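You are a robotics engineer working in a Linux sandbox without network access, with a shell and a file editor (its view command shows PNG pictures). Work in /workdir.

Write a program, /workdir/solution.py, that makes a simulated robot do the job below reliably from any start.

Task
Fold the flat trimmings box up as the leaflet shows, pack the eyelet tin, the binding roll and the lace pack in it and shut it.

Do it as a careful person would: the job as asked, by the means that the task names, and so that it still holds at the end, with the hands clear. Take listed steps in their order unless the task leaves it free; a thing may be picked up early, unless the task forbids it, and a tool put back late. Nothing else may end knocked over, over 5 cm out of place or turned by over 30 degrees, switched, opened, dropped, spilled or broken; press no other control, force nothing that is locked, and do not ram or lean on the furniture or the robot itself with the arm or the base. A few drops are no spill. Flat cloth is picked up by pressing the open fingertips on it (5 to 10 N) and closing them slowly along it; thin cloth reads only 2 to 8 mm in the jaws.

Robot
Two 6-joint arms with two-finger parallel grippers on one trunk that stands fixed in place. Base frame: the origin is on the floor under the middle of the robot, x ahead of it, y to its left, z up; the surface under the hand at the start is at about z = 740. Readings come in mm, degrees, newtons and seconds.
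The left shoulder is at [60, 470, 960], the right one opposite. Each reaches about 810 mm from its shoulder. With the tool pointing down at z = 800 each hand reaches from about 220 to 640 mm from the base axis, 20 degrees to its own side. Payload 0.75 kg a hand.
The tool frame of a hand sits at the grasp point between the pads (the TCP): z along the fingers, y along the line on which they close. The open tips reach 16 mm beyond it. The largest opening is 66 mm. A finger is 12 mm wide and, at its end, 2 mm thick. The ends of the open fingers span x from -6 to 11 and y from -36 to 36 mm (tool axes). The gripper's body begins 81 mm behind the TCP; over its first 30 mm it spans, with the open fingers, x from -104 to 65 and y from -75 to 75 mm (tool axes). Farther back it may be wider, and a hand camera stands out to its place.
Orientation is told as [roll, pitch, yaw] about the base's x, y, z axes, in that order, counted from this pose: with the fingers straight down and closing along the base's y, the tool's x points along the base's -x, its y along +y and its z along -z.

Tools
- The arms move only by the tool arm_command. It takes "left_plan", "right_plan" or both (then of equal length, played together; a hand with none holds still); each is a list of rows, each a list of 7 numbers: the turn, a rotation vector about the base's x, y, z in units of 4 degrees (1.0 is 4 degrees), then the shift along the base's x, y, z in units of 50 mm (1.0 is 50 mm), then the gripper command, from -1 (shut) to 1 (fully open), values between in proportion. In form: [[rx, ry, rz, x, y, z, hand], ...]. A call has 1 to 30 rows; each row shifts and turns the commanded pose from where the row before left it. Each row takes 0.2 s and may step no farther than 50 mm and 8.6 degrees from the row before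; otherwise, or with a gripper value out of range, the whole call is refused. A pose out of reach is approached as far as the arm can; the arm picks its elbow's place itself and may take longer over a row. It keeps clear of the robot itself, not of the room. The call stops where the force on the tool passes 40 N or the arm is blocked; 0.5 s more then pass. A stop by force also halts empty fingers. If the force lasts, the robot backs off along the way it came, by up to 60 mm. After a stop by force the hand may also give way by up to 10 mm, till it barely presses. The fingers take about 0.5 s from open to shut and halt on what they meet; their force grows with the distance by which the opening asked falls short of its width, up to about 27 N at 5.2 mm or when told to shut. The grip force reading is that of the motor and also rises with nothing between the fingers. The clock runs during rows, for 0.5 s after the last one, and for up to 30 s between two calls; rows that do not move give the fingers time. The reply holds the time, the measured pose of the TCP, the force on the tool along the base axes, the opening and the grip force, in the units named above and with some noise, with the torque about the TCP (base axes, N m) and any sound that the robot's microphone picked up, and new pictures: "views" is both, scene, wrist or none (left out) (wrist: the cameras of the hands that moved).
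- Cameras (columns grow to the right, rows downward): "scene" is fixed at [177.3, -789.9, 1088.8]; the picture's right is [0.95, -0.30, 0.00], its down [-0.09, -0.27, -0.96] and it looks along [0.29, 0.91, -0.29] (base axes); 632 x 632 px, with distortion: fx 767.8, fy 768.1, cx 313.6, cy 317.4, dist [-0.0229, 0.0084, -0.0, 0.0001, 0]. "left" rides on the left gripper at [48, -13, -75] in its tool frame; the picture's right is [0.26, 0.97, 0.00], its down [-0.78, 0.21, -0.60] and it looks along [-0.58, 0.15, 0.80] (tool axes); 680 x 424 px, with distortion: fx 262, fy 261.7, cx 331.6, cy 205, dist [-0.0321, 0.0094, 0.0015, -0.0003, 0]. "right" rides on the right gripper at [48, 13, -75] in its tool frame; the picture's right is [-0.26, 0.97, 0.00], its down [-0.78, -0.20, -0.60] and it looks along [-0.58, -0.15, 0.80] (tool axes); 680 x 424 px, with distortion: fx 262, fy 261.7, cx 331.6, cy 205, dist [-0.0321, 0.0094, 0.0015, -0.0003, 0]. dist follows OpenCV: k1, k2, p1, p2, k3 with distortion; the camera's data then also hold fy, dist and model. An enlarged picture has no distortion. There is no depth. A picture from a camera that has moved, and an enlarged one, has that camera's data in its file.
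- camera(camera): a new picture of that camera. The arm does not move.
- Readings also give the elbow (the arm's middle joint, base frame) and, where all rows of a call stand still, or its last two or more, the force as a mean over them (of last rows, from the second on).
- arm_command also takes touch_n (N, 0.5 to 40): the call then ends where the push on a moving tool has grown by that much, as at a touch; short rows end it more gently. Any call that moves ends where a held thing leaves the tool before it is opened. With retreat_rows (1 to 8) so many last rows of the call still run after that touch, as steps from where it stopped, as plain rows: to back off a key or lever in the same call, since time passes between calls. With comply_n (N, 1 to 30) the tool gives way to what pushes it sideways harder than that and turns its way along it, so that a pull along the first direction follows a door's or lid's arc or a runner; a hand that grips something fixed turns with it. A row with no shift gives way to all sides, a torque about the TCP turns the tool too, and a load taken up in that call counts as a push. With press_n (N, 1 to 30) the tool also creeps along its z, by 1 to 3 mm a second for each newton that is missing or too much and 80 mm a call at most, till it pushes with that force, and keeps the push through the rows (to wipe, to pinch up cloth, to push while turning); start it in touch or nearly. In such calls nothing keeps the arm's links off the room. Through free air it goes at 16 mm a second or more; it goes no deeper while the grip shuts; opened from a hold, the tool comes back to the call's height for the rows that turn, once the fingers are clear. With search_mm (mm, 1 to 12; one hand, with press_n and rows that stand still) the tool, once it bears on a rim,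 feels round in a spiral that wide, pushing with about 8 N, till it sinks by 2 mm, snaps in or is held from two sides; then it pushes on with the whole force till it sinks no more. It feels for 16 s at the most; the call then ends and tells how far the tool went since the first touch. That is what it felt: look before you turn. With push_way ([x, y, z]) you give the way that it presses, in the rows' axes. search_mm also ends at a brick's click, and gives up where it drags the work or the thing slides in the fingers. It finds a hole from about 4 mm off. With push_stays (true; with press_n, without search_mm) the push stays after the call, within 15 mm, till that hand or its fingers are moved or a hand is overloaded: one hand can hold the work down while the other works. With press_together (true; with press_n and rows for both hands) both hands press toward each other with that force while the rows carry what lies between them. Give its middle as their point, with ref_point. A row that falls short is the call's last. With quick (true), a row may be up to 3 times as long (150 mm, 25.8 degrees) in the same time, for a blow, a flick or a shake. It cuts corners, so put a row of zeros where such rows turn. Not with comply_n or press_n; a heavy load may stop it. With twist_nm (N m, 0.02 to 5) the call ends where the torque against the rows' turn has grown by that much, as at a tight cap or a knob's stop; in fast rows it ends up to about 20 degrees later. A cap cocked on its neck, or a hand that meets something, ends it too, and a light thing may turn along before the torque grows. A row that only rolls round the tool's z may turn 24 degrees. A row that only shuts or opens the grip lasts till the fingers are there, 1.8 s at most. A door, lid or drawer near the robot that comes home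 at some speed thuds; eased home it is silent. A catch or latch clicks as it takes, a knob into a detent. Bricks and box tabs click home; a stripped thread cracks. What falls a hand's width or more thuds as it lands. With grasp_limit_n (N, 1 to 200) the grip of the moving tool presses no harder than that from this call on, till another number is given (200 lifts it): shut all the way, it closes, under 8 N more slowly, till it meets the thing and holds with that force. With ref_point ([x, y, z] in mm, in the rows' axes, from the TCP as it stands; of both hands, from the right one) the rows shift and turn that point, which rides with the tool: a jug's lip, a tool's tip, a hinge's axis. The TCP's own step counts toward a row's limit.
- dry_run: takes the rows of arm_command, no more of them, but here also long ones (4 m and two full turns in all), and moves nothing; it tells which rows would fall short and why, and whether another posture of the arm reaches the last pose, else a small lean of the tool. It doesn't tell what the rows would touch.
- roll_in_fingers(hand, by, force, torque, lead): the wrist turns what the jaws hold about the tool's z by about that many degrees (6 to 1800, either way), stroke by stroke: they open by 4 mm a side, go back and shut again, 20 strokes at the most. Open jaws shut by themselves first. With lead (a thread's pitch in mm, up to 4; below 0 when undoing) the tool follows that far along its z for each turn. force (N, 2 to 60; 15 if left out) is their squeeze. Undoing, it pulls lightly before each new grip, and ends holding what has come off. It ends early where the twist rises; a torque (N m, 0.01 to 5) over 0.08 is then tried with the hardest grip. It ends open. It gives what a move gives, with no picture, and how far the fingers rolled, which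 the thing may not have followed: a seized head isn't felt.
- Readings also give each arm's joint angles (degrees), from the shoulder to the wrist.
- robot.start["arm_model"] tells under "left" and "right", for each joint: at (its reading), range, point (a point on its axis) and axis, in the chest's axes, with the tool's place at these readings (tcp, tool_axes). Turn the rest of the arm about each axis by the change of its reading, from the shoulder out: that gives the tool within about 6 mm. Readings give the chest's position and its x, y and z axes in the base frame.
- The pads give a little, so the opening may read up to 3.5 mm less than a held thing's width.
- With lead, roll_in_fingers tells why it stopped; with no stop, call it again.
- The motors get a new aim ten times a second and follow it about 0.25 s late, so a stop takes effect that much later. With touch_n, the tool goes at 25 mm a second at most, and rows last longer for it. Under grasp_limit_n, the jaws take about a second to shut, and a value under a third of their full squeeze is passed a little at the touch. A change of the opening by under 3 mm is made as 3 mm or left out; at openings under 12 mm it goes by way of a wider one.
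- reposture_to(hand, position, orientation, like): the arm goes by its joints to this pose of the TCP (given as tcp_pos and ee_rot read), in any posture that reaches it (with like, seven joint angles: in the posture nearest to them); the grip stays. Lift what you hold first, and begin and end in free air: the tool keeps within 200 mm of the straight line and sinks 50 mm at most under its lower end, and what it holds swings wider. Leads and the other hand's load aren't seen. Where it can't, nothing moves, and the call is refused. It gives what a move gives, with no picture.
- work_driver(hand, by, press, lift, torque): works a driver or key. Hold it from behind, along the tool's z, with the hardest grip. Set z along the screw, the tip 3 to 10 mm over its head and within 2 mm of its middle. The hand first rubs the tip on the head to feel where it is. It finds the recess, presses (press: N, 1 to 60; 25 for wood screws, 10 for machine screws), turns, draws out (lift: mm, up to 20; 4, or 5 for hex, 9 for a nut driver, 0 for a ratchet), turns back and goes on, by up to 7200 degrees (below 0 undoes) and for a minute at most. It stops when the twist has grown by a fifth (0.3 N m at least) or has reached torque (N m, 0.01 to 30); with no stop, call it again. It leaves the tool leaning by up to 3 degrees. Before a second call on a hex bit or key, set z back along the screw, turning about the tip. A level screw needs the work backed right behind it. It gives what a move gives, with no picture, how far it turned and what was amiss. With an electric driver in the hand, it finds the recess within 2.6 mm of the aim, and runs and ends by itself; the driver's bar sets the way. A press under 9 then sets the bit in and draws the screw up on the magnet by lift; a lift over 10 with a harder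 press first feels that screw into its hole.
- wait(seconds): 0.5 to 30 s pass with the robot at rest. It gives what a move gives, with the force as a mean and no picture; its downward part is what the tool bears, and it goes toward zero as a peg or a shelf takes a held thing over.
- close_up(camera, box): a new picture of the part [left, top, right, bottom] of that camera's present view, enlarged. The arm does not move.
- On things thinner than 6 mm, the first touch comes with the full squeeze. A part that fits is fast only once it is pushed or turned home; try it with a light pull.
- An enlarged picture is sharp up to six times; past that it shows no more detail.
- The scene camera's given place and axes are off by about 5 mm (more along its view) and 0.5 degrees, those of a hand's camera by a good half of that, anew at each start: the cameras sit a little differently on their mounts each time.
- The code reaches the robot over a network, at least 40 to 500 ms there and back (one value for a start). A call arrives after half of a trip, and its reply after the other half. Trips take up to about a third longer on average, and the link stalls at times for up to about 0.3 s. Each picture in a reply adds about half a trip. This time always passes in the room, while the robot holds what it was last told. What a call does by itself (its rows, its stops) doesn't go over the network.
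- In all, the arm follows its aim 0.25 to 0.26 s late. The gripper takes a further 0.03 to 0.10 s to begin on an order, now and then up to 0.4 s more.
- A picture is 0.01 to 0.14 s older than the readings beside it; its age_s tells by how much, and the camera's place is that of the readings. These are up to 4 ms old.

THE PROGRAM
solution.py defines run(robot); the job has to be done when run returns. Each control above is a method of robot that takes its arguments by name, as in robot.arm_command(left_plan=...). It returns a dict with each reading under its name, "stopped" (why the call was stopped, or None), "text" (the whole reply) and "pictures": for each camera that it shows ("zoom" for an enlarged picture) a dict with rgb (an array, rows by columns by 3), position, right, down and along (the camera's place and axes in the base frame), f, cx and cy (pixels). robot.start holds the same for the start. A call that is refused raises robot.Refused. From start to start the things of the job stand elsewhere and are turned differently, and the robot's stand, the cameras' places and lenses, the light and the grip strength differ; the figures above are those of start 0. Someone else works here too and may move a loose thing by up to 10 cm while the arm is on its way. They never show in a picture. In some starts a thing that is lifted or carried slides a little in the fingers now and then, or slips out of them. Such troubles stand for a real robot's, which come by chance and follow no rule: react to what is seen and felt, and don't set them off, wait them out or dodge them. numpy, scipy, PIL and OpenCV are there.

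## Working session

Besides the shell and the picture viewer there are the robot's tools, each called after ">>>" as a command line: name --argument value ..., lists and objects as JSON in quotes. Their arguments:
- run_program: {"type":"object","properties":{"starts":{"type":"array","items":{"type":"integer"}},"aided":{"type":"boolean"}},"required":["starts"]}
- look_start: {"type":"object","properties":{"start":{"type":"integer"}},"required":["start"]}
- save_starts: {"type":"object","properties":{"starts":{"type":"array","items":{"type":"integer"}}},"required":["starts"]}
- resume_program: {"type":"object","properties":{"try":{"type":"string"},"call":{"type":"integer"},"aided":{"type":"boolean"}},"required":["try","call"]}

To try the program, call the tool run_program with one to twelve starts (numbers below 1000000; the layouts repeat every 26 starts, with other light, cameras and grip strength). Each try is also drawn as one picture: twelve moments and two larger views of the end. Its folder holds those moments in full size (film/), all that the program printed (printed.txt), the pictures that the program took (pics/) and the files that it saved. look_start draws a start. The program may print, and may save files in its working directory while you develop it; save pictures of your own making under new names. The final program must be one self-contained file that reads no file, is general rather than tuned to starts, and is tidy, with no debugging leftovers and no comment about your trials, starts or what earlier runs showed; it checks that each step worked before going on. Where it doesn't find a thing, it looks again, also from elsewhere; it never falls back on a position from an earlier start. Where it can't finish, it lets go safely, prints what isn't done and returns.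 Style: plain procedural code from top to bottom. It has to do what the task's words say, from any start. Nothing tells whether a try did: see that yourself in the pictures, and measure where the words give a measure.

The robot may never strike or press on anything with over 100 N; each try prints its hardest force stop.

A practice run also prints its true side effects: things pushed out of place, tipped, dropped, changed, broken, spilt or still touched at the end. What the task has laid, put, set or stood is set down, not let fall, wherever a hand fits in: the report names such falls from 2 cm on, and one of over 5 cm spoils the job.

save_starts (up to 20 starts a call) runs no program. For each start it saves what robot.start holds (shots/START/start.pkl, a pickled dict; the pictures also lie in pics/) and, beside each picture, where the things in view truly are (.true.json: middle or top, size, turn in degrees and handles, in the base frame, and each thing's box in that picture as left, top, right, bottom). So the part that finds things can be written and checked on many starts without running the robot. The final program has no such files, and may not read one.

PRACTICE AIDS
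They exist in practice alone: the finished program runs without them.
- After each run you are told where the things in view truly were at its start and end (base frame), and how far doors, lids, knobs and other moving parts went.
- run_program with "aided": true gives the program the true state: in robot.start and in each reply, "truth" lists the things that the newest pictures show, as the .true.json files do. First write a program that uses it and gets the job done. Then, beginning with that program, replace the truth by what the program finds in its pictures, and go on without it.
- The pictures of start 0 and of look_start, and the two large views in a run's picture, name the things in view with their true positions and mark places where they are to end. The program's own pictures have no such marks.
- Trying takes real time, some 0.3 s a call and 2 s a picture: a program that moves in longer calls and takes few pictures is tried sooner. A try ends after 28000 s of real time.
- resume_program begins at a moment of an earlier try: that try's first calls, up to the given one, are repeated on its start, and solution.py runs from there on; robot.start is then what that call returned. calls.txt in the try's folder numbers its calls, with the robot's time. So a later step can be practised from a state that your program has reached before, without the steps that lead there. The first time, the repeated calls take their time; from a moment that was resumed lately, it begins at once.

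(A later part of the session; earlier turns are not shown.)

View /workdir/chk.png

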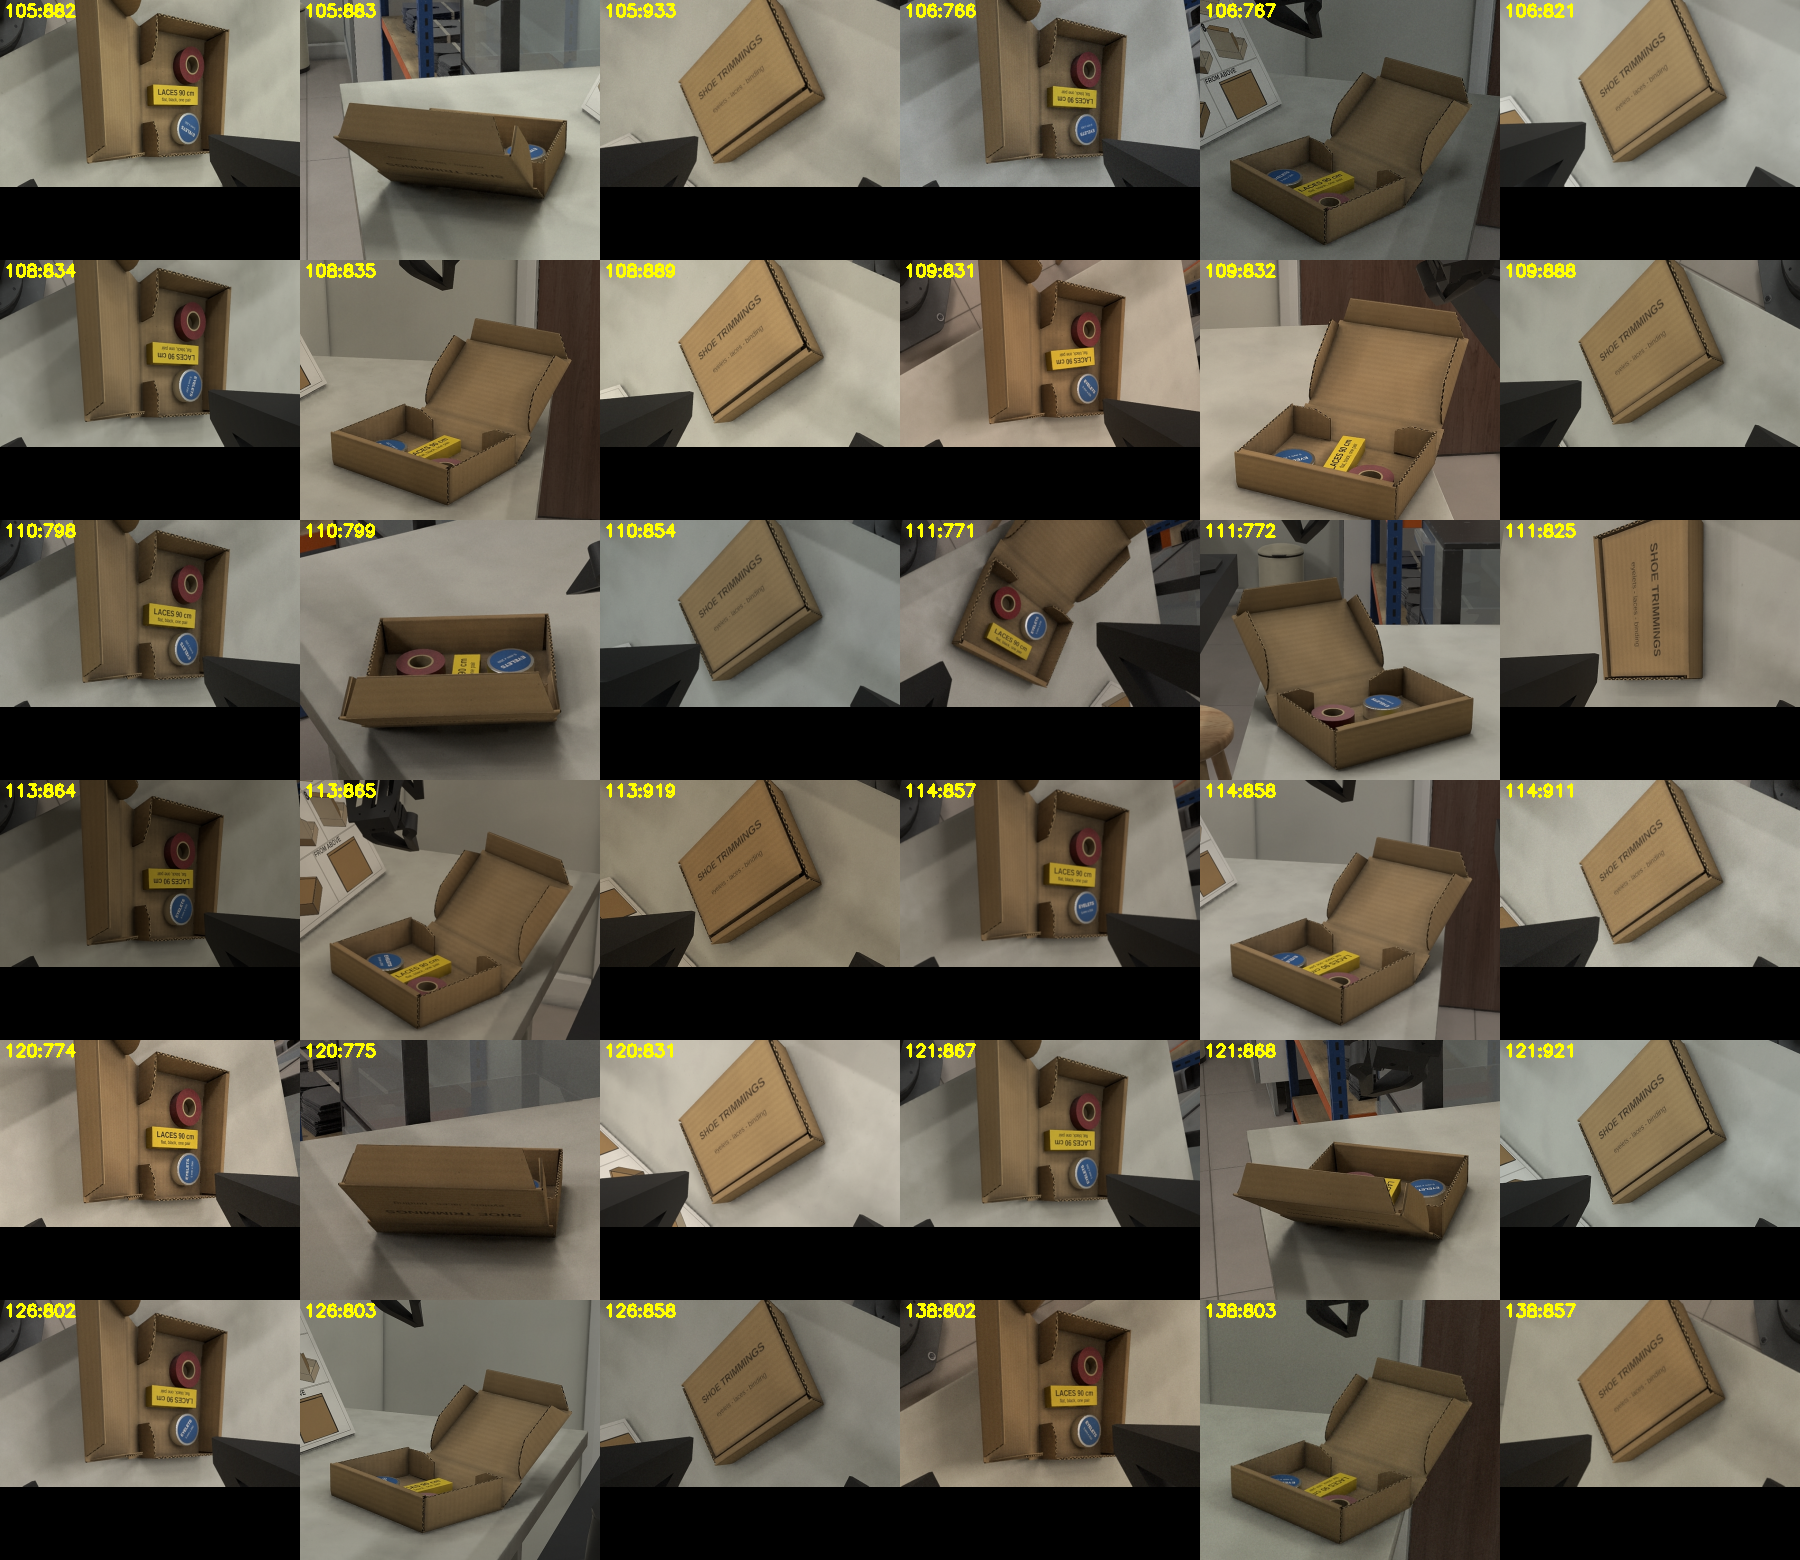

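```bash
cd /workdir && sed -n 620,1075p solution.py
```

```text
    view.light, view.warmth, view.green = light / lens.light, warmth - lens.warmth, green - lens.green
    foreign = (view.green > 0.24) | (view.green < -0.06) | (view.warmth < -0.25)
    dark = (view.light < 0.45) & (cv2.blur(view.warmth, (3, 3)) < 0.22)
    blocked = cv2.morphologyEx((dark | foreign).astype(np.uint8), cv2.MORPH_OPEN, disc(max(4, 4 * view.scale)))
    view.blocked = cv2.dilate(blocked, disc(5)).astype(np.float32)
    view.card = np.clip((view.warmth - 0.05) / 0.3, 0, 1) * (1 - view.blocked)
    ridges = cv2.morphologyEx(np.log(light), cv2.MORPH_BLACKHAT, disc(max(5, 6 * view.scale)))
    view.cuts = np.clip(cv2.GaussianBlur(ridges, (0, 0), max(0.5, 0.8 * view.scale)) / 0.4, 0, None) * (1 - view.blocked)
    view.vote = cv2.resize(2 * view.card - 1 + view.blocked, None, fx=0.5, fy=0.5, interpolation=cv2.INTER_AREA)
    return view


def full_view(camera):
    return study(camera, call("camera", camera=camera)["pictures"][camera])


def close_view(camera, points, margin=25):
    """An enlarged picture of the part of a camera's view that holds the points."""
    lens = S.lens[camera].picture
    eye, axes = camera_pose(SimpleNamespace(camera=camera, picture=lens, joints=camera in HANDS and read_joints(camera)), S.est)
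    xy = project(lens, eye, axes, points)
    pad, size = margin * lens["f"] / norm(points.mean(0) - eye), np.array(lens["rgb"].shape[1::-1])
    low, high = np.clip(xy.min(0) - pad, 0, size - 60), np.clip(xy.max(0) + pad, 60, size)
    return study(camera, call("close_up", camera=camera, box=[int(x) for x in (*low, *high)])["pictures"]["zoom"])


# ---------------------------------------------------------------- fitting the box to pictures

def outward_normals(outline):
    along = np.roll(outline, -1, 0) - outline
    return along[:, ::-1] * [1, -1] / norm(along, axis=1)[:, None]


def rim_samples():
    """Points along the panels' edges, with their panel, their outward normal and whether they lie on a hinge."""
    rows = []
    for index, (name, panel) in enumerate(PANELS.items()):
        for a, b, n in zip(panel.outline, np.roll(panel.outline, -1, 0), outward_normals(panel.outline)):
            count = int(norm(b - a) / 4)
            for p in a + (b - a) * (np.arange(count)[:, None] + 0.5) / max(count, 1):
                joined = [other for other, x in PANELS.items()
                          if cv2.pointPolygonTest(x.outline.astype(np.float32), tuple(p + 0.6 * n), False) > 0]
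                on_tab = name == "inner wall" and p[1] < -159 and 29 < abs(p[0]) < 71
                if joined in ([], [panel.parent]) and not on_tab:
                    rows.append((*p, CARD / 2, *n, 0, index, bool(joined)))
    rows = np.array(rows)
    return SimpleNamespace(point=rows[:, :3], normal=rows[:, 3:6], panel=rows[:, 6].astype(int), hinge=rows[:, 7] > 0)


RIM = rim_samples()
BOUNDS = [(n := outward_normals(panel.outline), (n * panel.outline).sum(1)) for panel in PANELS.values()]


def stacked(est):
    return [np.array(x) for x in zip(*frames(est).values())]


def first_card(placed, eye, points):
    """The part of the way from the eye to each point at which its ray first meets a panel."""
    nearest = np.full(len(points), np.inf)
    for R, t, (normals, limits) in zip(*placed, BOUNDS):
        start, rays = (eye - t) @ R, (points - eye) @ R
        part = (CARD / 2 - start[2]) / (rays[:, 2] + 1e-9)
        inside = ((start[:2] + part[:, None] * rays[:, :2]) @ normals.T < limits).all(1) & (part > 0)
        nearest = np.where(inside, np.minimum(nearest, part), nearest)
    return nearest


def expected_edges(view, est, names=PANELS):
    """The cut edges and the stretches of outline that a view should show."""
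    placed, (eye, axes) = stacked(est), camera_pose(view, est)
    chosen = np.flatnonzero(np.array([name in names and name not in S.hidden for name in PANELS])[RIM.panel])
    R, hinge = placed[0][RIM.panel[chosen]], RIM.hinge[chosen]
    p = np.einsum("nij,nj->ni", R, RIM.point[chosen]) + placed[1][RIM.panel[chosen]]
    normal, face, distance = np.einsum("nij,nj->ni", R, RIM.normal[chosen]), R[:, :, 2], norm(p - eye, axis=1)
    ray, tangent = (p - eye) / distance[:, None], np.cross(normal, face)
    across = np.cross(ray, tangent)
    slant = norm(across, axis=1)
    across /= slant[:, None] + 1e-9
    half = CARD / 2 * np.where(hinge, 1, abs((face * across).sum(1)))[:, None]
    cover = first_card(placed, eye, np.r_[p, p + (half + 2) * across, p - (half + 2) * across]).reshape(3, -1)
    shown = (cover[0] > 1 - 4 / distance) & (slant > 0.4) & ((p - eye) @ axes[2] > 0.45 * distance)
    facing = np.where(hinge, 0, -(ray * normal).sum(1))
    outline = shown & (facing < 0.35)
    kinds = ((0, shown & (facing >= 0.35)), (1, outline & np.isinf(cover[1])), (-1, outline & np.isinf(cover[2])))
    i = np.concatenate([np.flatnonzero(mask) for _, mask in kinds])
    side = np.concatenate([np.full(mask.sum(), s) for s, mask in kinds])[:, None]
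    offset, out = side * half[i] * across[i], np.where(side < 0, -1, 1) * across[i]
    xy, beside, ahead = project(view.picture, eye, axes, p[i] + offset + np.array([0 * out, out, tangent[i]]))
    seen = (sample(view.blocked, xy[None], 1)[0] < 0.01) if len(i) else np.zeros(0, bool)
    return SimpleNamespace(sample=chosen[i][seen], cut=side[seen, 0] == 0, offset=offset[seen], xy=xy[seen],
                           across=(beside - xy)[seen], along=(ahead - xy)[seen])


def responses(view, edges, offsets):
    """How much each edge shows at these distances from where it is expected."""
    line = edges.xy[:, None] + offsets[:, None] * edges.across[:, None]
    step = edges.across[:, None] * max(1.2 / view.scale, offsets[1] - offsets[0])
    total = 0
    for shift in (-2, 0, 2):
        xy = line + shift * edges.along[:, None]
        drop = (sample(view.card, xy - step) - sample(view.card, xy + step)) * (sample(view.blocked, xy + step, 1) < 0.01)
        total = total + np.where(edges.cut[:, None], sample(view.cuts, xy), drop) / 3
    return total


def match_edges(view, est, reach, names=PANELS):
    """Pairs the expected edges with the strongest ones found within reach of them."""
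    edges = expected_edges(view, est, names)
    if not len(edges.xy):
        return None
    offsets = np.linspace(-reach - 1, reach + 1, 61)
    strength = responses(view, edges, offsets)
    peak = offsets[(np.minimum(strength, 1 + strength / 10) * np.exp(-0.5 * (offsets / reach) ** 2)).argmax(1)]
    near = strength * (abs(offsets - peak[:, None]) < max(2, 2 / view.scale, reach / 12))
    weight = np.maximum(near - near.max(1, keepdims=True) / 2, 0) + 1e-9
    edges.miss = weight @ offsets / weight.sum(1)
    edges.found = near.max(1) > 0.33
    edges.target = edges.xy + edges.miss[:, None] * edges.across
    square = edges.along[:, ::-1] * [1, -1]
    edges.gauge = square / (square * edges.across).sum(1)[:, None]
    return edges


def misses(views, matches, est):
    R, t = stacked(est)
    points = np.einsum("nij,nj->ni", R[RIM.panel], RIM.point) + t[RIM.panel]
    return np.concatenate([((project(view.picture, *camera_pose(view, est), points[e.sample] + e.offset) - e.target) * e.gauge).sum(1)[e.found]
                           for view, e in zip(views, matches) if e] + [np.zeros(0)])


def refine(views, est, spread, reaches, more=lambda est: np.zeros(0)):
    """Moves the estimates named in spread, which tells how far each may be off, till the edges fit and more is small."""
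    prior = np.concatenate([est[key] for key in spread])
    sigma = np.concatenate([np.broadcast_to(s, est[key].shape) for key, s in spread.items()]).astype(float)
    cuts = np.cumsum([len(est[key]) for key in spread])[:-1]

    def unpack(x):
        return {**est, **dict(zip(spread, np.split(x, cuts)))}

    def residuals(x):
        return np.r_[more(unpack(x)), misses(views, matches, unpack(x))]

    x, sure = prior.copy(), len(more(est))
    for reach in reaches:
        matches = [match_edges(view, unpack(x), reach) for view in views]
        miss = residuals(x)
        slopes = np.array([(residuals(x + d) - miss) / 0.05 for d in 0.05 * np.eye(len(x))]).T
        width, step = max(0.7, reach / 5), np.zeros(len(x))
        for _ in range(6):
            weight = 1 / (1 + ((miss + slopes @ step) / width) ** 2) / (3 * width) ** 2
            weight[:sure] = 1
            step = -np.linalg.solve(slopes.T * weight @ slopes + np.diag(sigma**-2), slopes.T @ (weight * miss) + (x - prior) / sigma**2)
        x = x + step
    return unpack(x)


def agreement(views, est, names=PANELS):
    """The share of the named panels' expected edges that show where they should, and how many are expected."""
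    good = [e.found & (abs(e.miss) < 1.8) for view in views if (e := match_edges(view, est, 3, names))]
    good = np.concatenate(good + [np.zeros(0)])
    return good.sum() / (len(good) + 3), len(good)


def overlap(views, est):
    """The area of card, less that of anything else, under the box as estimated."""
    placed, total = frames(est), 0
    corners = [np.c_[np.tile(panel.outline, (2, 1)), np.repeat([0, CARD], len(panel.outline))] @ placed[name][0].T + placed[name][1]
               for name, panel in PANELS.items()]
    for view in views:
        mask = np.zeros(view.vote.shape, np.uint8)
        xy = np.clip(project(view.picture, *camera_pose(view, est), np.concatenate(corners)), -3000, 3000)
        for polygon in np.split(((xy - 0.5) * 8).astype(np.int32), np.cumsum([len(c) for c in corners])[:-1]):
            cv2.fillConvexPoly(mask, cv2.convexHull(polygon), 1, shift=4)
        total += view.vote[mask > 0].sum() * (2 / view.scale) ** 2
    return total


def beyond(name):
    """A panel and all that hang on it."""
    return [name] + [x for child in FOLDS if PANELS[child].parent == name for x in beyond(child)]


def likeliest(views, trials, name):
    """That one of the trial estimates whose named panel, with all that hang on it, the pictures show best."""
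    def likeness(trial):
        total = overlap(views, trial) / 25
        for view in views:
            edges = expected_edges(view, trial, beyond(name))
            if len(edges.xy):
                total += (np.minimum(responses(view, edges, np.array([-1.0, 0, 1])).max(1), 0.8) - 0.3).sum()
        return total

    return max(trials, key=likeness)


def folded(est, angles):
    return {**est, **{name: np.array([float(a)]) for name, a in angles.items()}}


def slide_box(views, est, steps=(32, 16, 8, 4)):
    """Shifts and turns the estimated box onto the card in the pictures."""
    best = overlap(views, est)
    for step in steps:
        for _ in range(8):
            trials = [{**est, "box": est["box"] + step * np.array(d)}
                      for d in ((1, 0, 0), (-1, 0, 0), (0, 1, 0), (0, -1, 0), (0, 0, 0.35), (0, 0, -0.35))]
            scores = [overlap(views, trial) for trial in trials]
            if max(scores) <= best:
                break
            best, est = max(scores), trials[int(np.argmax(scores))]
    return est


def table_map(view, layer, x, y, z=TABLE, outside=0):
    """A layer of a view as it lies on a level grid."""
    grid = np.stack(np.broadcast_arrays(x[None, :], y[:, None], z), -1)
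    eye, axes = camera_pose(view, S.est)
    return np.where((grid - eye) @ axes[2] > 0.45 * norm(grid - eye, axis=2),
                    sample(layer, project(view.picture, eye, axes, grid), outside), outside).astype(np.float32)


def search_blank(views):
    """Where on the table the flat blank matches the card in the pictures best."""
    cell, size = 6, 50
    x, y = np.arange(-150, 950, cell), np.arange(-700, 700, cell)
    votes = sum(table_map(view, 2 * view.card - 1 + view.blocked, x, y) * (3 if view.camera == "scene" else 1) for view in views)
    best = (-np.inf,)
    for yaw in range(-180, 180, 4):
        stamp = np.zeros((2 * size + 1,) * 2, np.float32)
        for panel in PANELS.values():
            cv2.fillConvexPoly(stamp, np.round(panel.outline @ rz(yaw)[:2, :2].T / cell + size).astype(np.int32), 1)
        _, score, _, (i, j) = cv2.minMaxLoc(cv2.matchTemplate(votes, stamp / stamp.sum(), cv2.TM_CCORR))
        best = max(best, (score, x[i + size], y[j + size], yaw))
    return np.array(best[1:], float)


TIP_CORNERS = np.array([(8.3, 33.5, 16), (8.3, -33.5, 16)])


def own_picture(h, est, points):
    """Where points of a hand show in its own camera."""
    lens, error = S.lens[h], est[h + " camera"]
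    return project(lens.picture, lens.offset + error[:3], lens.axes @ turn(*error[3:]), points)


def find_tip_corners(h, views):
    """The pixels of the open fingertips' corners, which stay dark in all of a hand's pictures."""
    light = np.percentile([view.light for view in views if view.camera == h], 75, axis=0).astype(np.float32)
    dark = (np.argwhere(cv2.resize(light, None, fx=4, fy=4, interpolation=cv2.INTER_CUBIC) < 0.43)[:, ::-1] - 1.5) / 4
    corners = []
    for corner in TIP_CORNERS:
        here, past = own_picture(h, S.est, np.array([corner, corner + [1, -np.sign(corner[1]), 0]]))
        near = dark[norm(dark - here, axis=1) < 35]
        if not len(near):
            raise Trouble(f"the {h} camera doesn't show the fingertips")
        corners.append(near[(near @ (past - here)).argmax()])
    return np.array(corners)


CALIBRATION = {**{h + " joints": 3 for h in HANDS}, **{h + " camera": [3, 3, 3, 0.35, 0.35, 0.35] for h in HANDS},
               "scene camera": [6, 6, 6, 0.5, 0.5, 0.5], "box": 50}


def fit_box(views, est, folds, guesses=()):
    """Fits the box's place and its free folds; the named folds may stand at any angle, or as in one of the guesses."""
    if guesses:
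        est = likeliest(views, [est] + [folded(est, guess) for guess in guesses], "floor")
    for rough in (True, False):
        for name in folds:
            angles = range(-48 if "ear" in name else 0, 115, 8 if rough else 4)
            est = likeliest(views, [est] + [folded(est, {name: a}) for a in angles], name)
        if rough:
            est = slide_box(views, est)
        spread = {name: 8 if name in folds else 4 for name in FOLDS if name not in S.fixed}
        est = refine(views, est, {"box": [10, 10, 4], **spread}, (10, 6, 4) if rough else (4, 3, 3))
    return est


# ---------------------------------------------------------------- the table and the things

PACK, TIN, ROLL = "lace pack", "eyelet tin", "binding roll"
THING_HEIGHT = 17
WIDTH = {TIN: 51, ROLL: 50, PACK: 28}
PACK_LENGTH = 90
COLOURED_AREA = {PACK: 2400, TIN: 1650, ROLL: 1900}


def find_table(views):
    """The x of the table's front edge and the y of its right and left ends: sharp steps, beside which the views disagree."""
    x, y = np.arange(140, 640, 2.0), np.arange(-680, 680, 2.0)
    maps = np.ma.masked_invalid([[table_map(view, layer, x, y, outside=np.nan) for layer in (np.log(view.light), 2 * view.warmth)]
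                                 for view in views])

    def edginess(maps):
        def usual(values):
            return np.ma.median(np.ma.median(abs(values).sum(1), axis=0), axis=0).filled(0)

        discord = ndimage.maximum_filter1d(np.minimum(usual(maps - np.ma.median(maps, axis=0)), 0.3), 13)
        return np.pad(usual(maps[..., 4:] - maps[..., :-4]), 2) * discord

    front = x[np.argmax(edginess(maps[:, :, abs(y) < 330][:, :, ::4]) * (x > 170) * (x < 400))]
    ends = edginess(maps[..., x > front][..., ::4].swapaxes(2, 3))
    return front, y[np.argmax(ends * (y < -260))], y[np.argmax(ends * (y > 260))]


def coloured(view, name):
    if name == PACK:
        return (view.warmth > 0.7) & (view.green > 0.26)
    if name == ROLL:
        return (view.warmth > 0.35) & (view.green < -0.16)
    return (view.warmth < -0.3) & (view.light > 0.3)


def sight(view, name, base=0, least=0.75):
    """Where a thing that stands at this height over the table shows in a view: x, y and the turn of its long axis."""
    cell = 1.5
    x, y = np.arange(S.front - 8, 800, cell), np.arange(S.ends[0] - 8, S.ends[1] + 8, cell)
    layer, footprint = coloured(view, name).astype(np.float32), True
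    for z in [THING_HEIGHT] if name == TIN else [0, THING_HEIGHT]:
        patch = cv2.morphologyEx((table_map(view, layer, x, y, TABLE + base + z) > 0.5).astype(np.uint8), cv2.MORPH_CLOSE, disc(7))
        outlines = cv2.findContours(patch, cv2.RETR_EXTERNAL, cv2.CHAIN_APPROX_SIMPLE)[0]
        if not outlines:
            return None
        footprint = footprint & cv2.fillConvexPoly(0 * patch, cv2.convexHull(max(outlines, key=cv2.contourArea)), 1)
    points = np.argwhere(footprint)[:, ::-1] * cell + [x[0], y[0]]
    if not least < len(points) * cell**2 / COLOURED_AREA[name] < 1.35:
        return None
    return np.r_[points.mean(0), azimuth(np.linalg.eigh(np.cov(points.T))[1][:, 1])]


def locate(views, name, **options):
    """The sighting of a thing that agrees best with the others, or None."""
    sightings = [found for view in views if (found := sight(view, name, **options)) is not None]
    return min(sightings, key=lambda a: sum(norm(a[:2] - b[:2]) for b in sightings), default=None)


# ---------------------------------------------------------------- looking

CAMERAS = (*HANDS, "scene")
SURVEYS = [(105, 35, 400, 0), (150, 28, 360, 35), (90, 35, 380, -25)]  # azimuth, zenith angle, distance, spin
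CALIBRATION_VIEWS = [(40, 200, 180, 12, 400, 90), (0, 0, 170, 10, 340, 0), (0, 40, 180, 25, 300, -90), (0, 0, 90, 20, 300, 140),
                     (-20, 60, -120, 30, 280, 90), (0, 0, 200, 35, 330, 90), (0, 0, 70, 45, 300, 60), (0, 0, 70, 45, 300, -60)]


def aimed(h, target, az, zenith, distance, spin):
    """Tip and tool axes with which the hand's camera, so far from the target, sees it just past the fingers."""
    e = rz(az * SIDE[h])[:, 0]
    R = grip(e, zenith, rz(-90 * SIDE[h]) @ -e) @ rz(spin * SIDE[h]) @ ry(14)
    return target + distance * swing(e, 90 - zenith) + R @ (TIP - [48, -13 * SIDE[h], -75]), R


def park(h, survey=0):
    """Takes the hand up to where its camera overlooks the box."""
    points = box_points()
    target = np.clip((points.min(0) + points.max(0)) / 2, [380, -60, TABLE], [480, 60, TABLE + 40])
    p, R = aimed(h, target + [0, 25 * SIDE[h], 0], *SURVEYS[survey])
    if h not in S.idle or norm(p - S.goal[h][0]) > 40 or norm(turn_between(R, S.goal[h][1])) > 5:
        travel(h, p, R, 66, height=930)
    S.idle.add(h)


def overview(survey=0):
    for h in HANDS:
        park(h, survey)
    return [full_view(camera) for camera in CAMERAS]


def find_blank():
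    """Finds the blank, and from many views of it how far the joints and cameras are off their readings."""
    for survey in range(len(SURVEYS)):
        views = overview(survey)
        S.est["box"] = search_blank(views)
        S.mirror = 1 if abs(S.est["box"][2]) < 90 else -1
        for h in HANDS:
            for x, y, *view in CALIBRATION_VIEWS:
                p, R = aimed(h, np.array([440 + x, (60 + y) * SIDE[h] + at(0, 57)[1] / 2, TABLE]), *view)
                if room(h, p, R, 66) > -3:
                    travel(h, p, R, 66, height=860)
                    views.append(full_view(h))
            park(h)
        corners = {h: find_tip_corners(h, views) for h in HANDS}
        S.est = refine(views, S.est, CALIBRATION, (50, 40, 30, 20, 12, 7, 4, 3, 3),
                       lambda est: np.ravel([own_picture(h, est, TIP_CORNERS) - corners[h] for h in HANDS]) / 0.7)
        for h in HANDS:
            S.goal[h] = [*pose(h), ZERO]
        if agreement(views, S.est)[0] > 0.72:
            return views
    raise Trouble("the blank was not found")


def fit_views(views, folds, guesses=()):
    """Takes over the fit to these views if it is a good one."""
    def doubtful(est):
        return [name for name in FOLDS if name not in S.fixed and (found := agreement(views, est, [name]))[0] < 0.25 and found[1] > 25]

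    est = fit_box(views, S.est, folds, guesses)
    if doubts := doubtful(est):
        est = max(est, fit_box(views, est, doubts), key=lambda trial: agreement(views, trial)[0])
    if good := agreement(views, est)[0] > 0.55:
        S.est = est
    return good


def see(*folds, guesses=()):
    """Looks at the box, also from elsewhere if need be, and brings its estimate up to date; the named folds have moved."""
    for h in HANDS:
        park(h)
    S.views = [close_view(camera, box_points(), 40) for camera in CAMERAS]
    if fit_views(S.views, folds, guesses):
        return
    for survey in (1, 2, 0):
        S.views = overview(survey)
        if fit_views(S.views, folds, guesses):
            return
    raise Trouble("the box can't be made out")


def note_things(views):
    """Takes over the places of those things that the views show, and tells which they are."""
    seen = {name: found for name in WIDTH if (found := locate(views, name)) is not None}
    S.things.update(seen)
    return seen


def find_thing(name):
    """Looks for a thing from all sides of the box and then over both ends of the table."""
    for survey in range(len(SURVEYS)):
        if name in note_things(overview(survey)):
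            return
    for x, y in ((420, 300), (540, 240), (340, 380)):
        for h in HANDS:
            travel(h, *aimed(h, np.array([x, y * SIDE[h], TABLE]), 170, 20, 340, 0), 66, height=930)
            if name in note_things([full_view(h)]):
                return
    raise Trouble(f"the {name} was not found")


# ---------------------------------------------------------------- holding and shifting the box

def lid_hand():
    return HANDS[S.mirror < 0]


def front_hand():
    return HANDS[S.mirror > 0]


def holding_pose(h, p, roll=90):
    R = reaching(h, p, roll * SIDE[h])
    return p + corner_rise(R) * UP, R


def hold(h, u, v, roll=90, force=19):
    """Presses the shut fingertips on a spot of card that lies on the table."""
    p, R = holding_pose(h, at(u, v, CARD), roll)
```

```bash
cd /workdir && sed -n 1075,1480p solution.py
```

```text
    p, R = holding_pose(h, at(u, v, CARD), roll)
    travel(h, p + 25 * UP, R, 0)
    move(h, (p,), pushing(-force * UP), step=6)


def lift_off(*hands):
    go({h: [(pose(h)[0], None, None, ZERO), (pose(h)[0] + 25 * UP,)] for h in hands}, step=8)


def pinch_wall(h, p, R, force=0):
    """Takes an upright wall between the fingers and pushes it down with that force."""
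    travel(h, p + 45 * UP, R, 44)
    settle(h)
    move(h, (p,), step=8)
    move(h, fingers(0), STAY, STAY, pushing(-force * UP), grasp_limit_n=200)
    if not 1 < opening(h) < 13:
        raise Trouble("the wall was missed")


def release_wall(h):
    move(h, (pose(h)[0], None, None, ZERO), fingers(36), STAY, (pose(h)[0] + 50 * UP,), step=12)


def hold_for(h, spots, options, poses, purpose=None):
    """Holds the box down with the other hand so that this one has room for its poses, and tells the option chosen."""
    def score(option, spot):
        holder = holding_pose(OTHER[h], at(*spot[:2], CARD), spot[2])
        other = balls(OTHER[h], *holder, 0)
        return min(room(OTHER[h], *holder, other=NOBODY), room_along(h, poses(*option), other))

    option, spot = choose([(option, spot) for option in options for spot in spots], score, 4, purpose)
    hold(OTHER[h], *spot)
    return option


FOR_FAR, FOR_NEAR, FOR_LID, FOR_PACKING, FOR_STEEP_LID = range(5)
STATION = {FAR: FOR_FAR, NEAR: FOR_NEAR}


def stations():
    """The places of the box at which the hands reach its far half, its near half, the lid's flaps and its inside well.

    At the last one the hand on the lid's side reaches in upright, past a lid that stands steeply."""
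    places = (398, -22, 24), (max(440, S.front + 135), -55, 20), (max(475, S.front + 216), -50, 33), (420, -25, 30), (400, 52, 30)
    return [np.array([x, y * S.mirror, 90 + (yaw - 90) * S.mirror]) for x, y, yaw in places]


def shift_to(place):
    shift = place - S.est["box"]
    return np.r_[shift[:2], wrap(shift[2])]


def lies_at(place, slack=1):
    return (abs(shift_to(place)) < slack * np.array([8, 14, 4])).all()


def carried(p, shift):
    """Where a point of the box comes to when the box is shifted and turned."""
    return at(0, 0) + np.r_[shift[:2], 0] + rz(shift[2]) @ (p - at(0, 0))


def drag_blank(place):
    """Slides the flat blank to a place with a fingertip of each hand; they go a little farther, as the card lags behind."""
    shift, lid, front = shift_to(place), lid_hand(), front_hand()
    goal, shift = S.est["box"] + shift, shift + np.clip(0.3 * shift, [-12, -25, -10], [12, 25, 10])

    def score(lid_spot, front_spot):
        worst = 99
        for t in (0, 0.5, 1):
            a, b = holding_pose(lid, carried(at(*lid_spot, CARD), t * shift)), holding_pose(front, carried(at(*front_spot, CARD), t * shift))
            worst = min(worst, room(lid, *a, other=balls(front, *b, 0)), room(front, *b, other=balls(lid, *a, 0)),
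                        (min(a[0][0], b[0][0]) - S.front - 15) / 3)
        return worst

    spots = dict(zip((lid, front), choose([((u, v), (w, -100)) for u, v in ((60, 150), (60, 200), (20, 170), (100, 180), (113, 90))
                                           for w in (0, 40, -40, 70)], score)))
    for h in spots:
        hold(h, *spots[h], force=13)
    start = {h: pose(h)[0] for h in HANDS}
    count = int(max(norm(carried(start[h], shift) - start[h]) for h in HANDS) / 12) + 1
    push = {h: 3 * unit(carried(start[h], shift / 10) - start[h]) for h in HANDS}
    for k in range(1, count + 6):
        aim = {h: carried(start[h], shift * min(k / count, 1)) for h in HANDS}
        go({h: [(aim[h], holding_pose(h, aim[h])[1], 0, push[h] - 13 * UP)] for h in HANDS}, step=6)
        lag = {h: (aim[h] - pose(h)[0]) * [1, 1, 0] for h in HANDS}
        line = unit(aim["left"] - aim["right"])
        stretch = (lag["left"] - lag["right"]) @ line / 2 * line
        if k >= count and max(norm(lag[h] - SIDE[h] * stretch) for h in HANDS) < 3:
            break
        for h in HANDS:
            force = (push[h] + 0.6 * np.linalg.solve(softness(h), lag[h] - SIDE[h] * stretch)) * [1, 1, 0]
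            push[h] = force * min(1, 8 / norm(force))
    lift_off(*HANDS)
    S.est["box"] = goal


def slide_by_wall(place):
    """Slides the box to a place by its front wall or, till that is made, by its far side."""
    shift = shift_to(place)
    if "front wall" in S.fixed:
        h, p, e, t = front_hand(), at(0, -65.7, 25), way(0, -1), way(-1, 0)
    else:
        h, p, e, t = lid_hand(), at(91.5, 25, 20), way(1, 0), way(0, 1)
    R, = choose([(grip(e, 0, t, along, flip),) for along in (20, 25, 15, 30, 10, 35, 40) for flip in (1, -1)],
                lambda R: room_along(h, [(p, R, 30), (carried(p, shift), rz(shift[2]) @ R, 30)]), 6)
    pinch_wall(h, p, R)
    p, count = np.r_[pose(h)[0][:2], p[2]], int(max(norm(shift[:2]) / 15, abs(shift[2]) / 5)) + 1
    move(h, *[(carried(p, shift * t), rz(shift[2] * t) @ R) for t in np.linspace(0, 1, count + 1)], step=10, swivel=3)
    settle(h)
    S.est["box"] = S.est["box"] + shift
    release_wall(h)


# ---------------------------------------------------------------- folding

def hinge_of(name, aside=0):
    """A point on the hinge of a panel that lies flat, the panel's outward direction and that of its hinge."""
    panel = PANELS[name]
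    along = abs(panel.out[[1, 0, 2]])
    return at(*(panel.hinge + aside * along)[:2]), way(*panel.out), way(*along)


def lift_edge(h, hinge, e, t, along, flip, width, tilt):
    """Starts a crease: one fingertip stands behind it while the other takes the panel's edge and rolls it up.

    The jaws are never asked to close so far that the standing fingertip could slide onto the panel."""
    inset = min(12, 58 - width)
    gap = width + inset + 7

    def about(c, lean, span, asked=None):
        R = grip(e, lean, t, along, flip)
        return between(c, R, -e, span), R, asked

    c = hinge - inset * e + (CARD + 6 * sin(along)) * UP
    high = c + (gap * sin(7) - CARD) * UP
    travel(h, *about(high + 22 * UP, 7, gap, gap))
    move(h, about(high + 5 * UP, 7, gap), step=5)
    settle(h)
    move(h, about(high, 7, gap), pushing(-10 * UP), STAY, STAY, step=3)
    table = finger(h, e)[2]
    move(h, about(c, 2.6, gap), about(c, -2, gap), pushing(-21 * UP), STAY, swivel=2.5)
    c = finger(h, -e)
    level = -2 + np.degrees((finger(h, e)[2] - table) / gap)
    move(h, about(c, level, gap), STAY, swivel=2.5)
    move(h, *[about(c + 0.6 * max(0, d - 7) * e, level + 0.04 * d, gap - min(d, 7 + 0.6 * (d - 7)), gap - d) for d in (3.5, 7, 10.5)],
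         STAY, STAY)
    move(h, pushing(-21 * UP - 3 * e), fingers(width - 2), STAY, STAY, grasp_limit_n=13)
    c, behind = finger(h, -e), np.clip(opening(h) - width, 0, 15)
    move(h, *[about(c, lean, behind * cos(lean) + np.sqrt(width**2 - (behind * sin(lean)) ** 2)) for lean in np.linspace(0, -tilt, 7)[1:]],
         STAY, swivel=2.5)
    c, gap = finger(h, -e), opening(h) + 8
    move(h, about(c, -tilt, gap, gap), pushing(ZERO), about(c + 15 * swing(-e, 50), -tilt, gap), grasp_limit_n=200)


def start_crease(name, aside, hands):
    hinge, e, t = hinge_of(name, aside)
    width = PANELS[name].width

    def score(option):
        h, s, along, flip = option
        return room_along(h, [(hinge + 15 * e + z * UP, grip(e, lean, s * t, along, flip), width + 15)
                              for lean, z in ((7, 28), (0, 3), (-18, 9), (-36, 16))])

    options = [((h, s, along, flip),) for along in (0, 10, 20, 25, 30) for h in hands for s in (1, -1) for flip in (1, -1)]
    (h, s, along, flip), = choose(options, score, 6, "start " + name)
    lift_edge(h, hinge, e, s * t, along, flip, width, 36)
    S.est = folded(S.est, {name: 16})


def bend_over(name, aside, h, spots, top):
    """Gets a fingertip under a raised panel and bends it over to the angle top, from where it springs back."""
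    hinge, e, t = hinge_of(name, aside)
    width, gap = PANELS[name].width, 30

    def sweep(a, R):
        n, corner = swing(e, a + 90), 6 * abs(R[2, 0])
        radius = width - np.interp(a, [0, 30, 60], [6, 7, 11])
        return between(hinge + radius * swing(e, a) + CARD / 2 * (UP - n) + corner * abs(n[2]) * UP, R, e, gap), R, n

    def low(r, z, R):
        return between(hinge + (width + r) * e + (z + 6 * abs(R[2, 0])) * UP, R, e, gap)

    def poses(s, along, flip):
        R = grip(e, 24, s * t, along, flip)
        return [(low(25, 5, R), R, gap)] + [(*sweep(a, R)[:2], gap) for a in (10, 90, top)]

    s, along, flip = hold_for(h, spots, [(s, along, flip) for along in (0, 10, 20, 25, 30, 35) for s in (1, -1) for flip in (1, -1)], poses)
    R, first = grip(e, 24, s * t, along, flip), max(8, angle(name) - 22)
    if first > 12:
        travel(h, sweep(first, R)[0] - 40 * R[:, 2], R, gap)
        move(h, sweep(first, R)[:2], step=8)
    else:
        travel(h, low(25, 14, R), R, gap, height=810)
        move(h, (low(19, 5, R),), step=3)
        glide(h, low(7, 3, R))
        glide(h, low(-5, 3, R))
    push = crank(h, lambda a: sweep(a, R), [first, *[a for a in (18, 30, 45, 60, 75, 90, 105, 118, 130, 140, 150) if first < a < top - 6], top - 5])
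    for force in np.arange(push, 19, 1.5):
        p, _, n = sweep(top + 2, R)
        move(h, (p, R, None, force * n), STAY)
        d = finger(h, e) - hinge - (CARD / 2 + 6 * abs(R[2, 0] * n[2])) * UP
        reached = azimuth([d @ e, d[2]]) + np.degrees(CARD / 2 / norm([d @ e, d[2]]))
        if reached > top:
            break
    call("wait", seconds=3)
    rest = 0.62 * (top - 7)
    move(h, *[(*sweep(a, R)[:2], None, ZERO) for a in np.linspace(top - 15, rest - 16, 5)], (sweep(rest - 16, R)[0] + 40 * UP,), step=8)
    S.est = folded(S.est, {name: rest})
    park(h)
    lift_off(OTHER[h])


# The corners of the shut fingertips, and the ways in which the fingers' edges run from them.
SHUT_TIP = np.array([(6 * x, 2 * y, 0) for x in (1, -1) for y in (1, -1)])
SHUT_EDGES = np.array([(0.15 * x, 0.28 * y, -1) for x in (1, -1) for y in (1, -1)])


def fold_ear(s, end):
    """Swings an ear round behind its wall with the shut fingertips, while the other hand holds the box."""
    name, top = WHICH[s] + ("back ear" if end > 0 else "front ear"), 149
    h, out, inward = lid_hand() if end > 0 else front_hand(), way(0, end), way(-s, 0)
    first = min(angle(name), 60) - 16

    def sweep(a, R):
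        n = cos(a) * inward - sin(a) * out
        corners, edges = SHUT_TIP @ R.T, SHUT_EDGES @ R.T
        standoff = CARD / 2 + (np.r_[corners, corners + edges * 23 / edges[:, 2:]] @ n).max()
        return at(91.5 * s, 65.7 * end, 15) + (38 if end > 0 else 44) * (cos(a) * out + sin(a) * inward) - standoff * n, R, n

    def poses(along, lean, flip):
        R = grip(out, lean, -inward, along, flip)
        return [(sweep(first, R)[0] - 40 * R[:, 2], R)] + [sweep(a, R)[:2] for a in (first, 0, 45, 90, 120, top)]

    if end > 0:
        options = [(along, lean, flip) for along, lean in ((20, 15), (20, 20), (17, 20), (25, 15), (14, 23)) for flip in (1, -1)]
        v = -30 if "front wall" in S.fixed else -45
        along, lean, flip = hold_for(h, [(-10, v, 90), (20, v, 90)], options, poses, name)
    else:
        def score(option, holder):
            pinch = at(91.5 * s, 36, 20), grip(way(s, 0), 0, way(0, 1), *holder)
            other = balls(OTHER[h], *pinch, 3)
            return min(room(OTHER[h], *pinch, 44, NOBODY), room_along(h, poses(*option), other))

        options = [(along, lean, flip) for along in (20, 10, 0, -10, -20, -25, -30, -35) for lean in (15, 8) for flip in (1, -1)]
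        holders = [(along, flip) for along in ((0, 10, 20) if s == NEAR else (15, 25)) for flip in (1, -1)]
        (along, lean, flip), holder = choose([(option, holder) for option in options for holder in holders], score, 2.5, name)
        pinch_wall(OTHER[h], at(91.5 * s, 36, 20), grip(way(s, 0), 0, way(0, 1), *holder), 6)
        S.est["box"] = S.est["box"] + np.r_[way(in_box(pose(OTHER[h])[0])[0] - 91.5 * s, 0)[:2], 0]
    R = grip(out, lean, -inward, along, flip)
    travel(h, sweep(first, R)[0] - 40 * R[:, 2], R, 0)
    move(h, sweep(first, R)[:2], step=8)
    crank(h, lambda a: sweep(a, R), [*np.arange(first + 14, top - 5, 14), top, top], 0.3, 0.003, 4)
    call("wait", seconds=3)
    move(h, *[(*sweep(a, R)[:2], None, ZERO) for a in (120, 95, 70)], (sweep(70, R)[0] - 45 * R[:, 2],), step=8)
    S.est = folded(S.est, {name: 86})
    park(h)
    if end > 0:
        lift_off(OTHER[h])
    else:
        release_wall(OTHER[h])


def start_wall_top():
    hinge, e, t = hinge_of("wall top", 14)
    lift_edge(front_hand(), hinge, e, -t, 20, 1, PANELS["wall top"].width + PANELS["inner wall"].width, 40)
    S.est = folded(S.est, {"wall top": 13})


def crease_wall_top():
    """Holds the front wall flat and pushes the inner wall up close to its root, so that the wall top's crease must give way.

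    The lower finger does it with its pad, along which the card's edge slides freely."""
    h, e, gap = front_hand(), way(0, -1), 44
    R = grip(e, 45, way(-1, 0), 25)

    def under(v, z):
        return between(at(-27, v, z + 6 * abs(R[2, 0])), R, e, gap)

    hold(OTHER[h], 6, -92, force=22)
    travel(h, under(-182, 14), R, gap, height=810)
    move(h, (under(-175, 5),), step=3)
    glide(h, under(-166, 3))
    glide(h, under(-154, 3))
    holder = pose(OTHER[h])[0]
    follow(h, [(under(v, z), R, gap, push * swing(-e, 30))
               for v, z, push in ((-147, 8, 0), (-141, 13, 0.5), (-133, 15, 1), (-126, 14, 2), (-121, 14, 3))])
    for force in np.arange(norm(S.goal[h][2]), 16, 1.5):
        move(h, (under(-114, 19), R, gap, force * swing(-e, 15)), STAY, step=3)
        if (pose(h)[0] - under(-115, 19) - (pose(OTHER[h])[0] - holder)) @ e < 0:
            break
    move(h, (pose(h)[0], None, None, ZERO), (under(-150, 22),), (under(-178, 45),), step=8)
    S.est = folded(S.est, {"wall top": 40, "inner wall": 20})
    park(h)
    lift_off(OTHER[h])


def raise_front():
    """Lifts the front wall by the inner wall till it stands; from there it springs half way back."""
    h, e, first = front_hand(), way(0, -1), max(angle("front wall"), 0)
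    bend = angle("wall top") + angle("inner wall")

    def lifted(front):
        total = min(bend + first + 0.65 * (front - first), 97)
        root = at(0, -69, CARD / 2) + 43.1 * swing(e, front) + 6.7 * swing(e, front + 0.6 * (total - front))
        return root + 22 * swing(e, total), grip(e, 90 - total, way(-1, 0), 20)

    hold(OTHER[h], 40, 15, force=22)
    p, R = lifted(first)
    travel(h, p - 45 * R[:, 2], R, 34)
    move(h, (p,), step=8)
    move(h, fingers(0), STAY, STAY)
    if opening(h) < 1:
        raise Trouble("the inner wall was missed")
    move(h, *[(*lifted(front), None, 3 * swing(e, front + 90)) for front in np.linspace(first, 88, 9)[1:]], STAY, STAY, step=8)
    p, R = lifted(52)
    move(h, (*lifted(70), None, ZERO), (p, R), fingers(36), STAY, (p - 45 * R[:, 2],), step=12)
    S.est = folded(S.est, {"front wall": 48, "wall top": 25, "inner wall": 14})
    park(h)
    lift_off(OTHER[h])


FRONT = ("front wall", "wall top", "inner wall")
FRONT_ROLL = [(33, 45), (29, 45), (25, 41), (22, 36), (19, 30), (16, 23), (14, 15), (12, 7), (9, 0)]  # the lower finger's height; lean


def on_inner_wall(front, top, inner, push):
    """The point of a path at which the upper finger bears on the inner wall, at these angles."""
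    e, total = way(0, -1), front + top + inner
    R, n = grip(e, 45, way(-1, 0), 25), -swing(e, total + 90)
    edge = at(0, -69, CARD / 2) + 43.1 * swing(e, front) + 6.7 * swing(e, front + top) + 41.2 * swing(e, total)
    c = edge - 26 * swing(e, max(total, 67)) + 1.8 * n + 2 * e + 6 * sin(25) * max(n[2], 0) * UP
    return between(c, R, -e, 45), R, 45, -push * n


def roll_front():
    """Rolls the front wall over the ears and pinches the inner wall home till its tabs click.

    The lower finger keeps the front wall pressed to the ears, or the inner wall would jam on their top edges."""
    h, e, gap, down = front_hand(), way(0, -1), 32, 4
    now = np.minimum([angle(name) for name in FRONT], (83, 55, 35))
    hold(OTHER[h], 0, 35, force=22)
    p, R, wide, _ = on_inner_wall(*now, 0)
    out = swing(e, sum(now) - 90)
    travel(h, p + 22 * out + 8 * UP, R, wide, height=810)
    move(h, (p + 10 * out,), step=6)
    follow(h, [on_inner_wall(*row) for row in np.linspace([*now, 0], [*np.maximum(now, (83, 48, 20)), 3], 5)])
    for z, lean in FRONT_ROLL:
        R = grip(e, lean, way(-1, 0), 25)
        p = between(at(0, -70.5, z), R, e, gap)
        move(h, (p, R, gap, -6 * e - down * UP), STAY, step=4, swivel=4)
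        lag = pose(h)[0][2] - p[2]
        down = np.clip(down + 0.8 * lag, 0, 14)
        if lag > 12:
            raise Trouble("the inner wall has jammed")
    for _ in range(4):
        move(h, (at(0, -65.7, 9), None, 0, -2 * e), *[STAY] * 7)
        if opening(h) < 10:
            break
    move(h, pushing(ZERO))
    if 1 < opening(h) < 10:
        seat_tabs(h)
    move(h, fingers(max(30, opening(h) + 8)), STAY, (pose(h)[0] + 60 * UP,), step=10, grasp_limit_n=200)
    S.est = folded(S.est, dict(zip(FRONT, (89, 88, 92))))
    park(h)
    lift_off(OTHER[h])


def seat_tabs(h):
    """Strokes the inner wall down with a light pinch till its tabs click into the floor, and once more."""
    for stroke in range(4):
        p, locked = np.r_[pose(h)[0][:2], TABLE + 22], S.clicks
        move(h, fingers(13), (p,), step=5)
        move(h, fingers(0), STAY, STAY, grasp_limit_n=9)
        move(h, (p - 12 * UP, None, None, -19 * UP), STAY, STAY, pushing(ZERO), step=4)
        if locked and stroke:
            break


def lid_point(back, lid, r, out=0):
    """A point so far along the lid and so far out from it, at these angles of back wall and lid."""
    e = way(0, 1)
    return at(0, 69, CARD / 2) + 43.1 * swing(e, back) + r * swing(e, back + lid) + out * swing(e, back + lid - 90)


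def sideways_options(alongs):
    return [(s, along, flip) for along in alongs for s in (1, -1) for flip in (1, -1)]


def start_back_wall():
    """Lifts the lid by its flap to start the back wall's crease; a pull along the lid keeps the lid's own crease straight."""
    h, e = lid_hand(), way(0, 1)

    def by_flap(back, s, along, flip):
        lean = 12 - back / 2
        return lid_point(back, min(back, 8), 128.1) + 14 * swing(e, 90 - lean), grip(e, lean, way(s, 0), along, flip)

    hold(OTHER[h], 0, -15, force=26)
    option = choose(sideways_options((0, 10, 20)), lambda *x: room_along(h, [(*by_flap(back, *x), 34) for back in (0, 20, 40, 58)]), 6)
    p, R = by_flap(0, *option)
    travel(h, p - 45 * R[:, 2], R, 34)
    move(h, (p,), step=8)
    move(h, fingers(0), STAY, STAY)
    if opening(h) < 1:
        raise Trouble("the flap was missed")
    move(h, *[(*by_flap(back, *option), None, 5 * e + back / 12 * UP) for back in (5, 10, 20, 30, 40, 50, 58)], STAY, STAY, step=12)
    move(h, *[(*by_flap(back, *option), None, ZERO) for back in (40, 27)], step=12)
```

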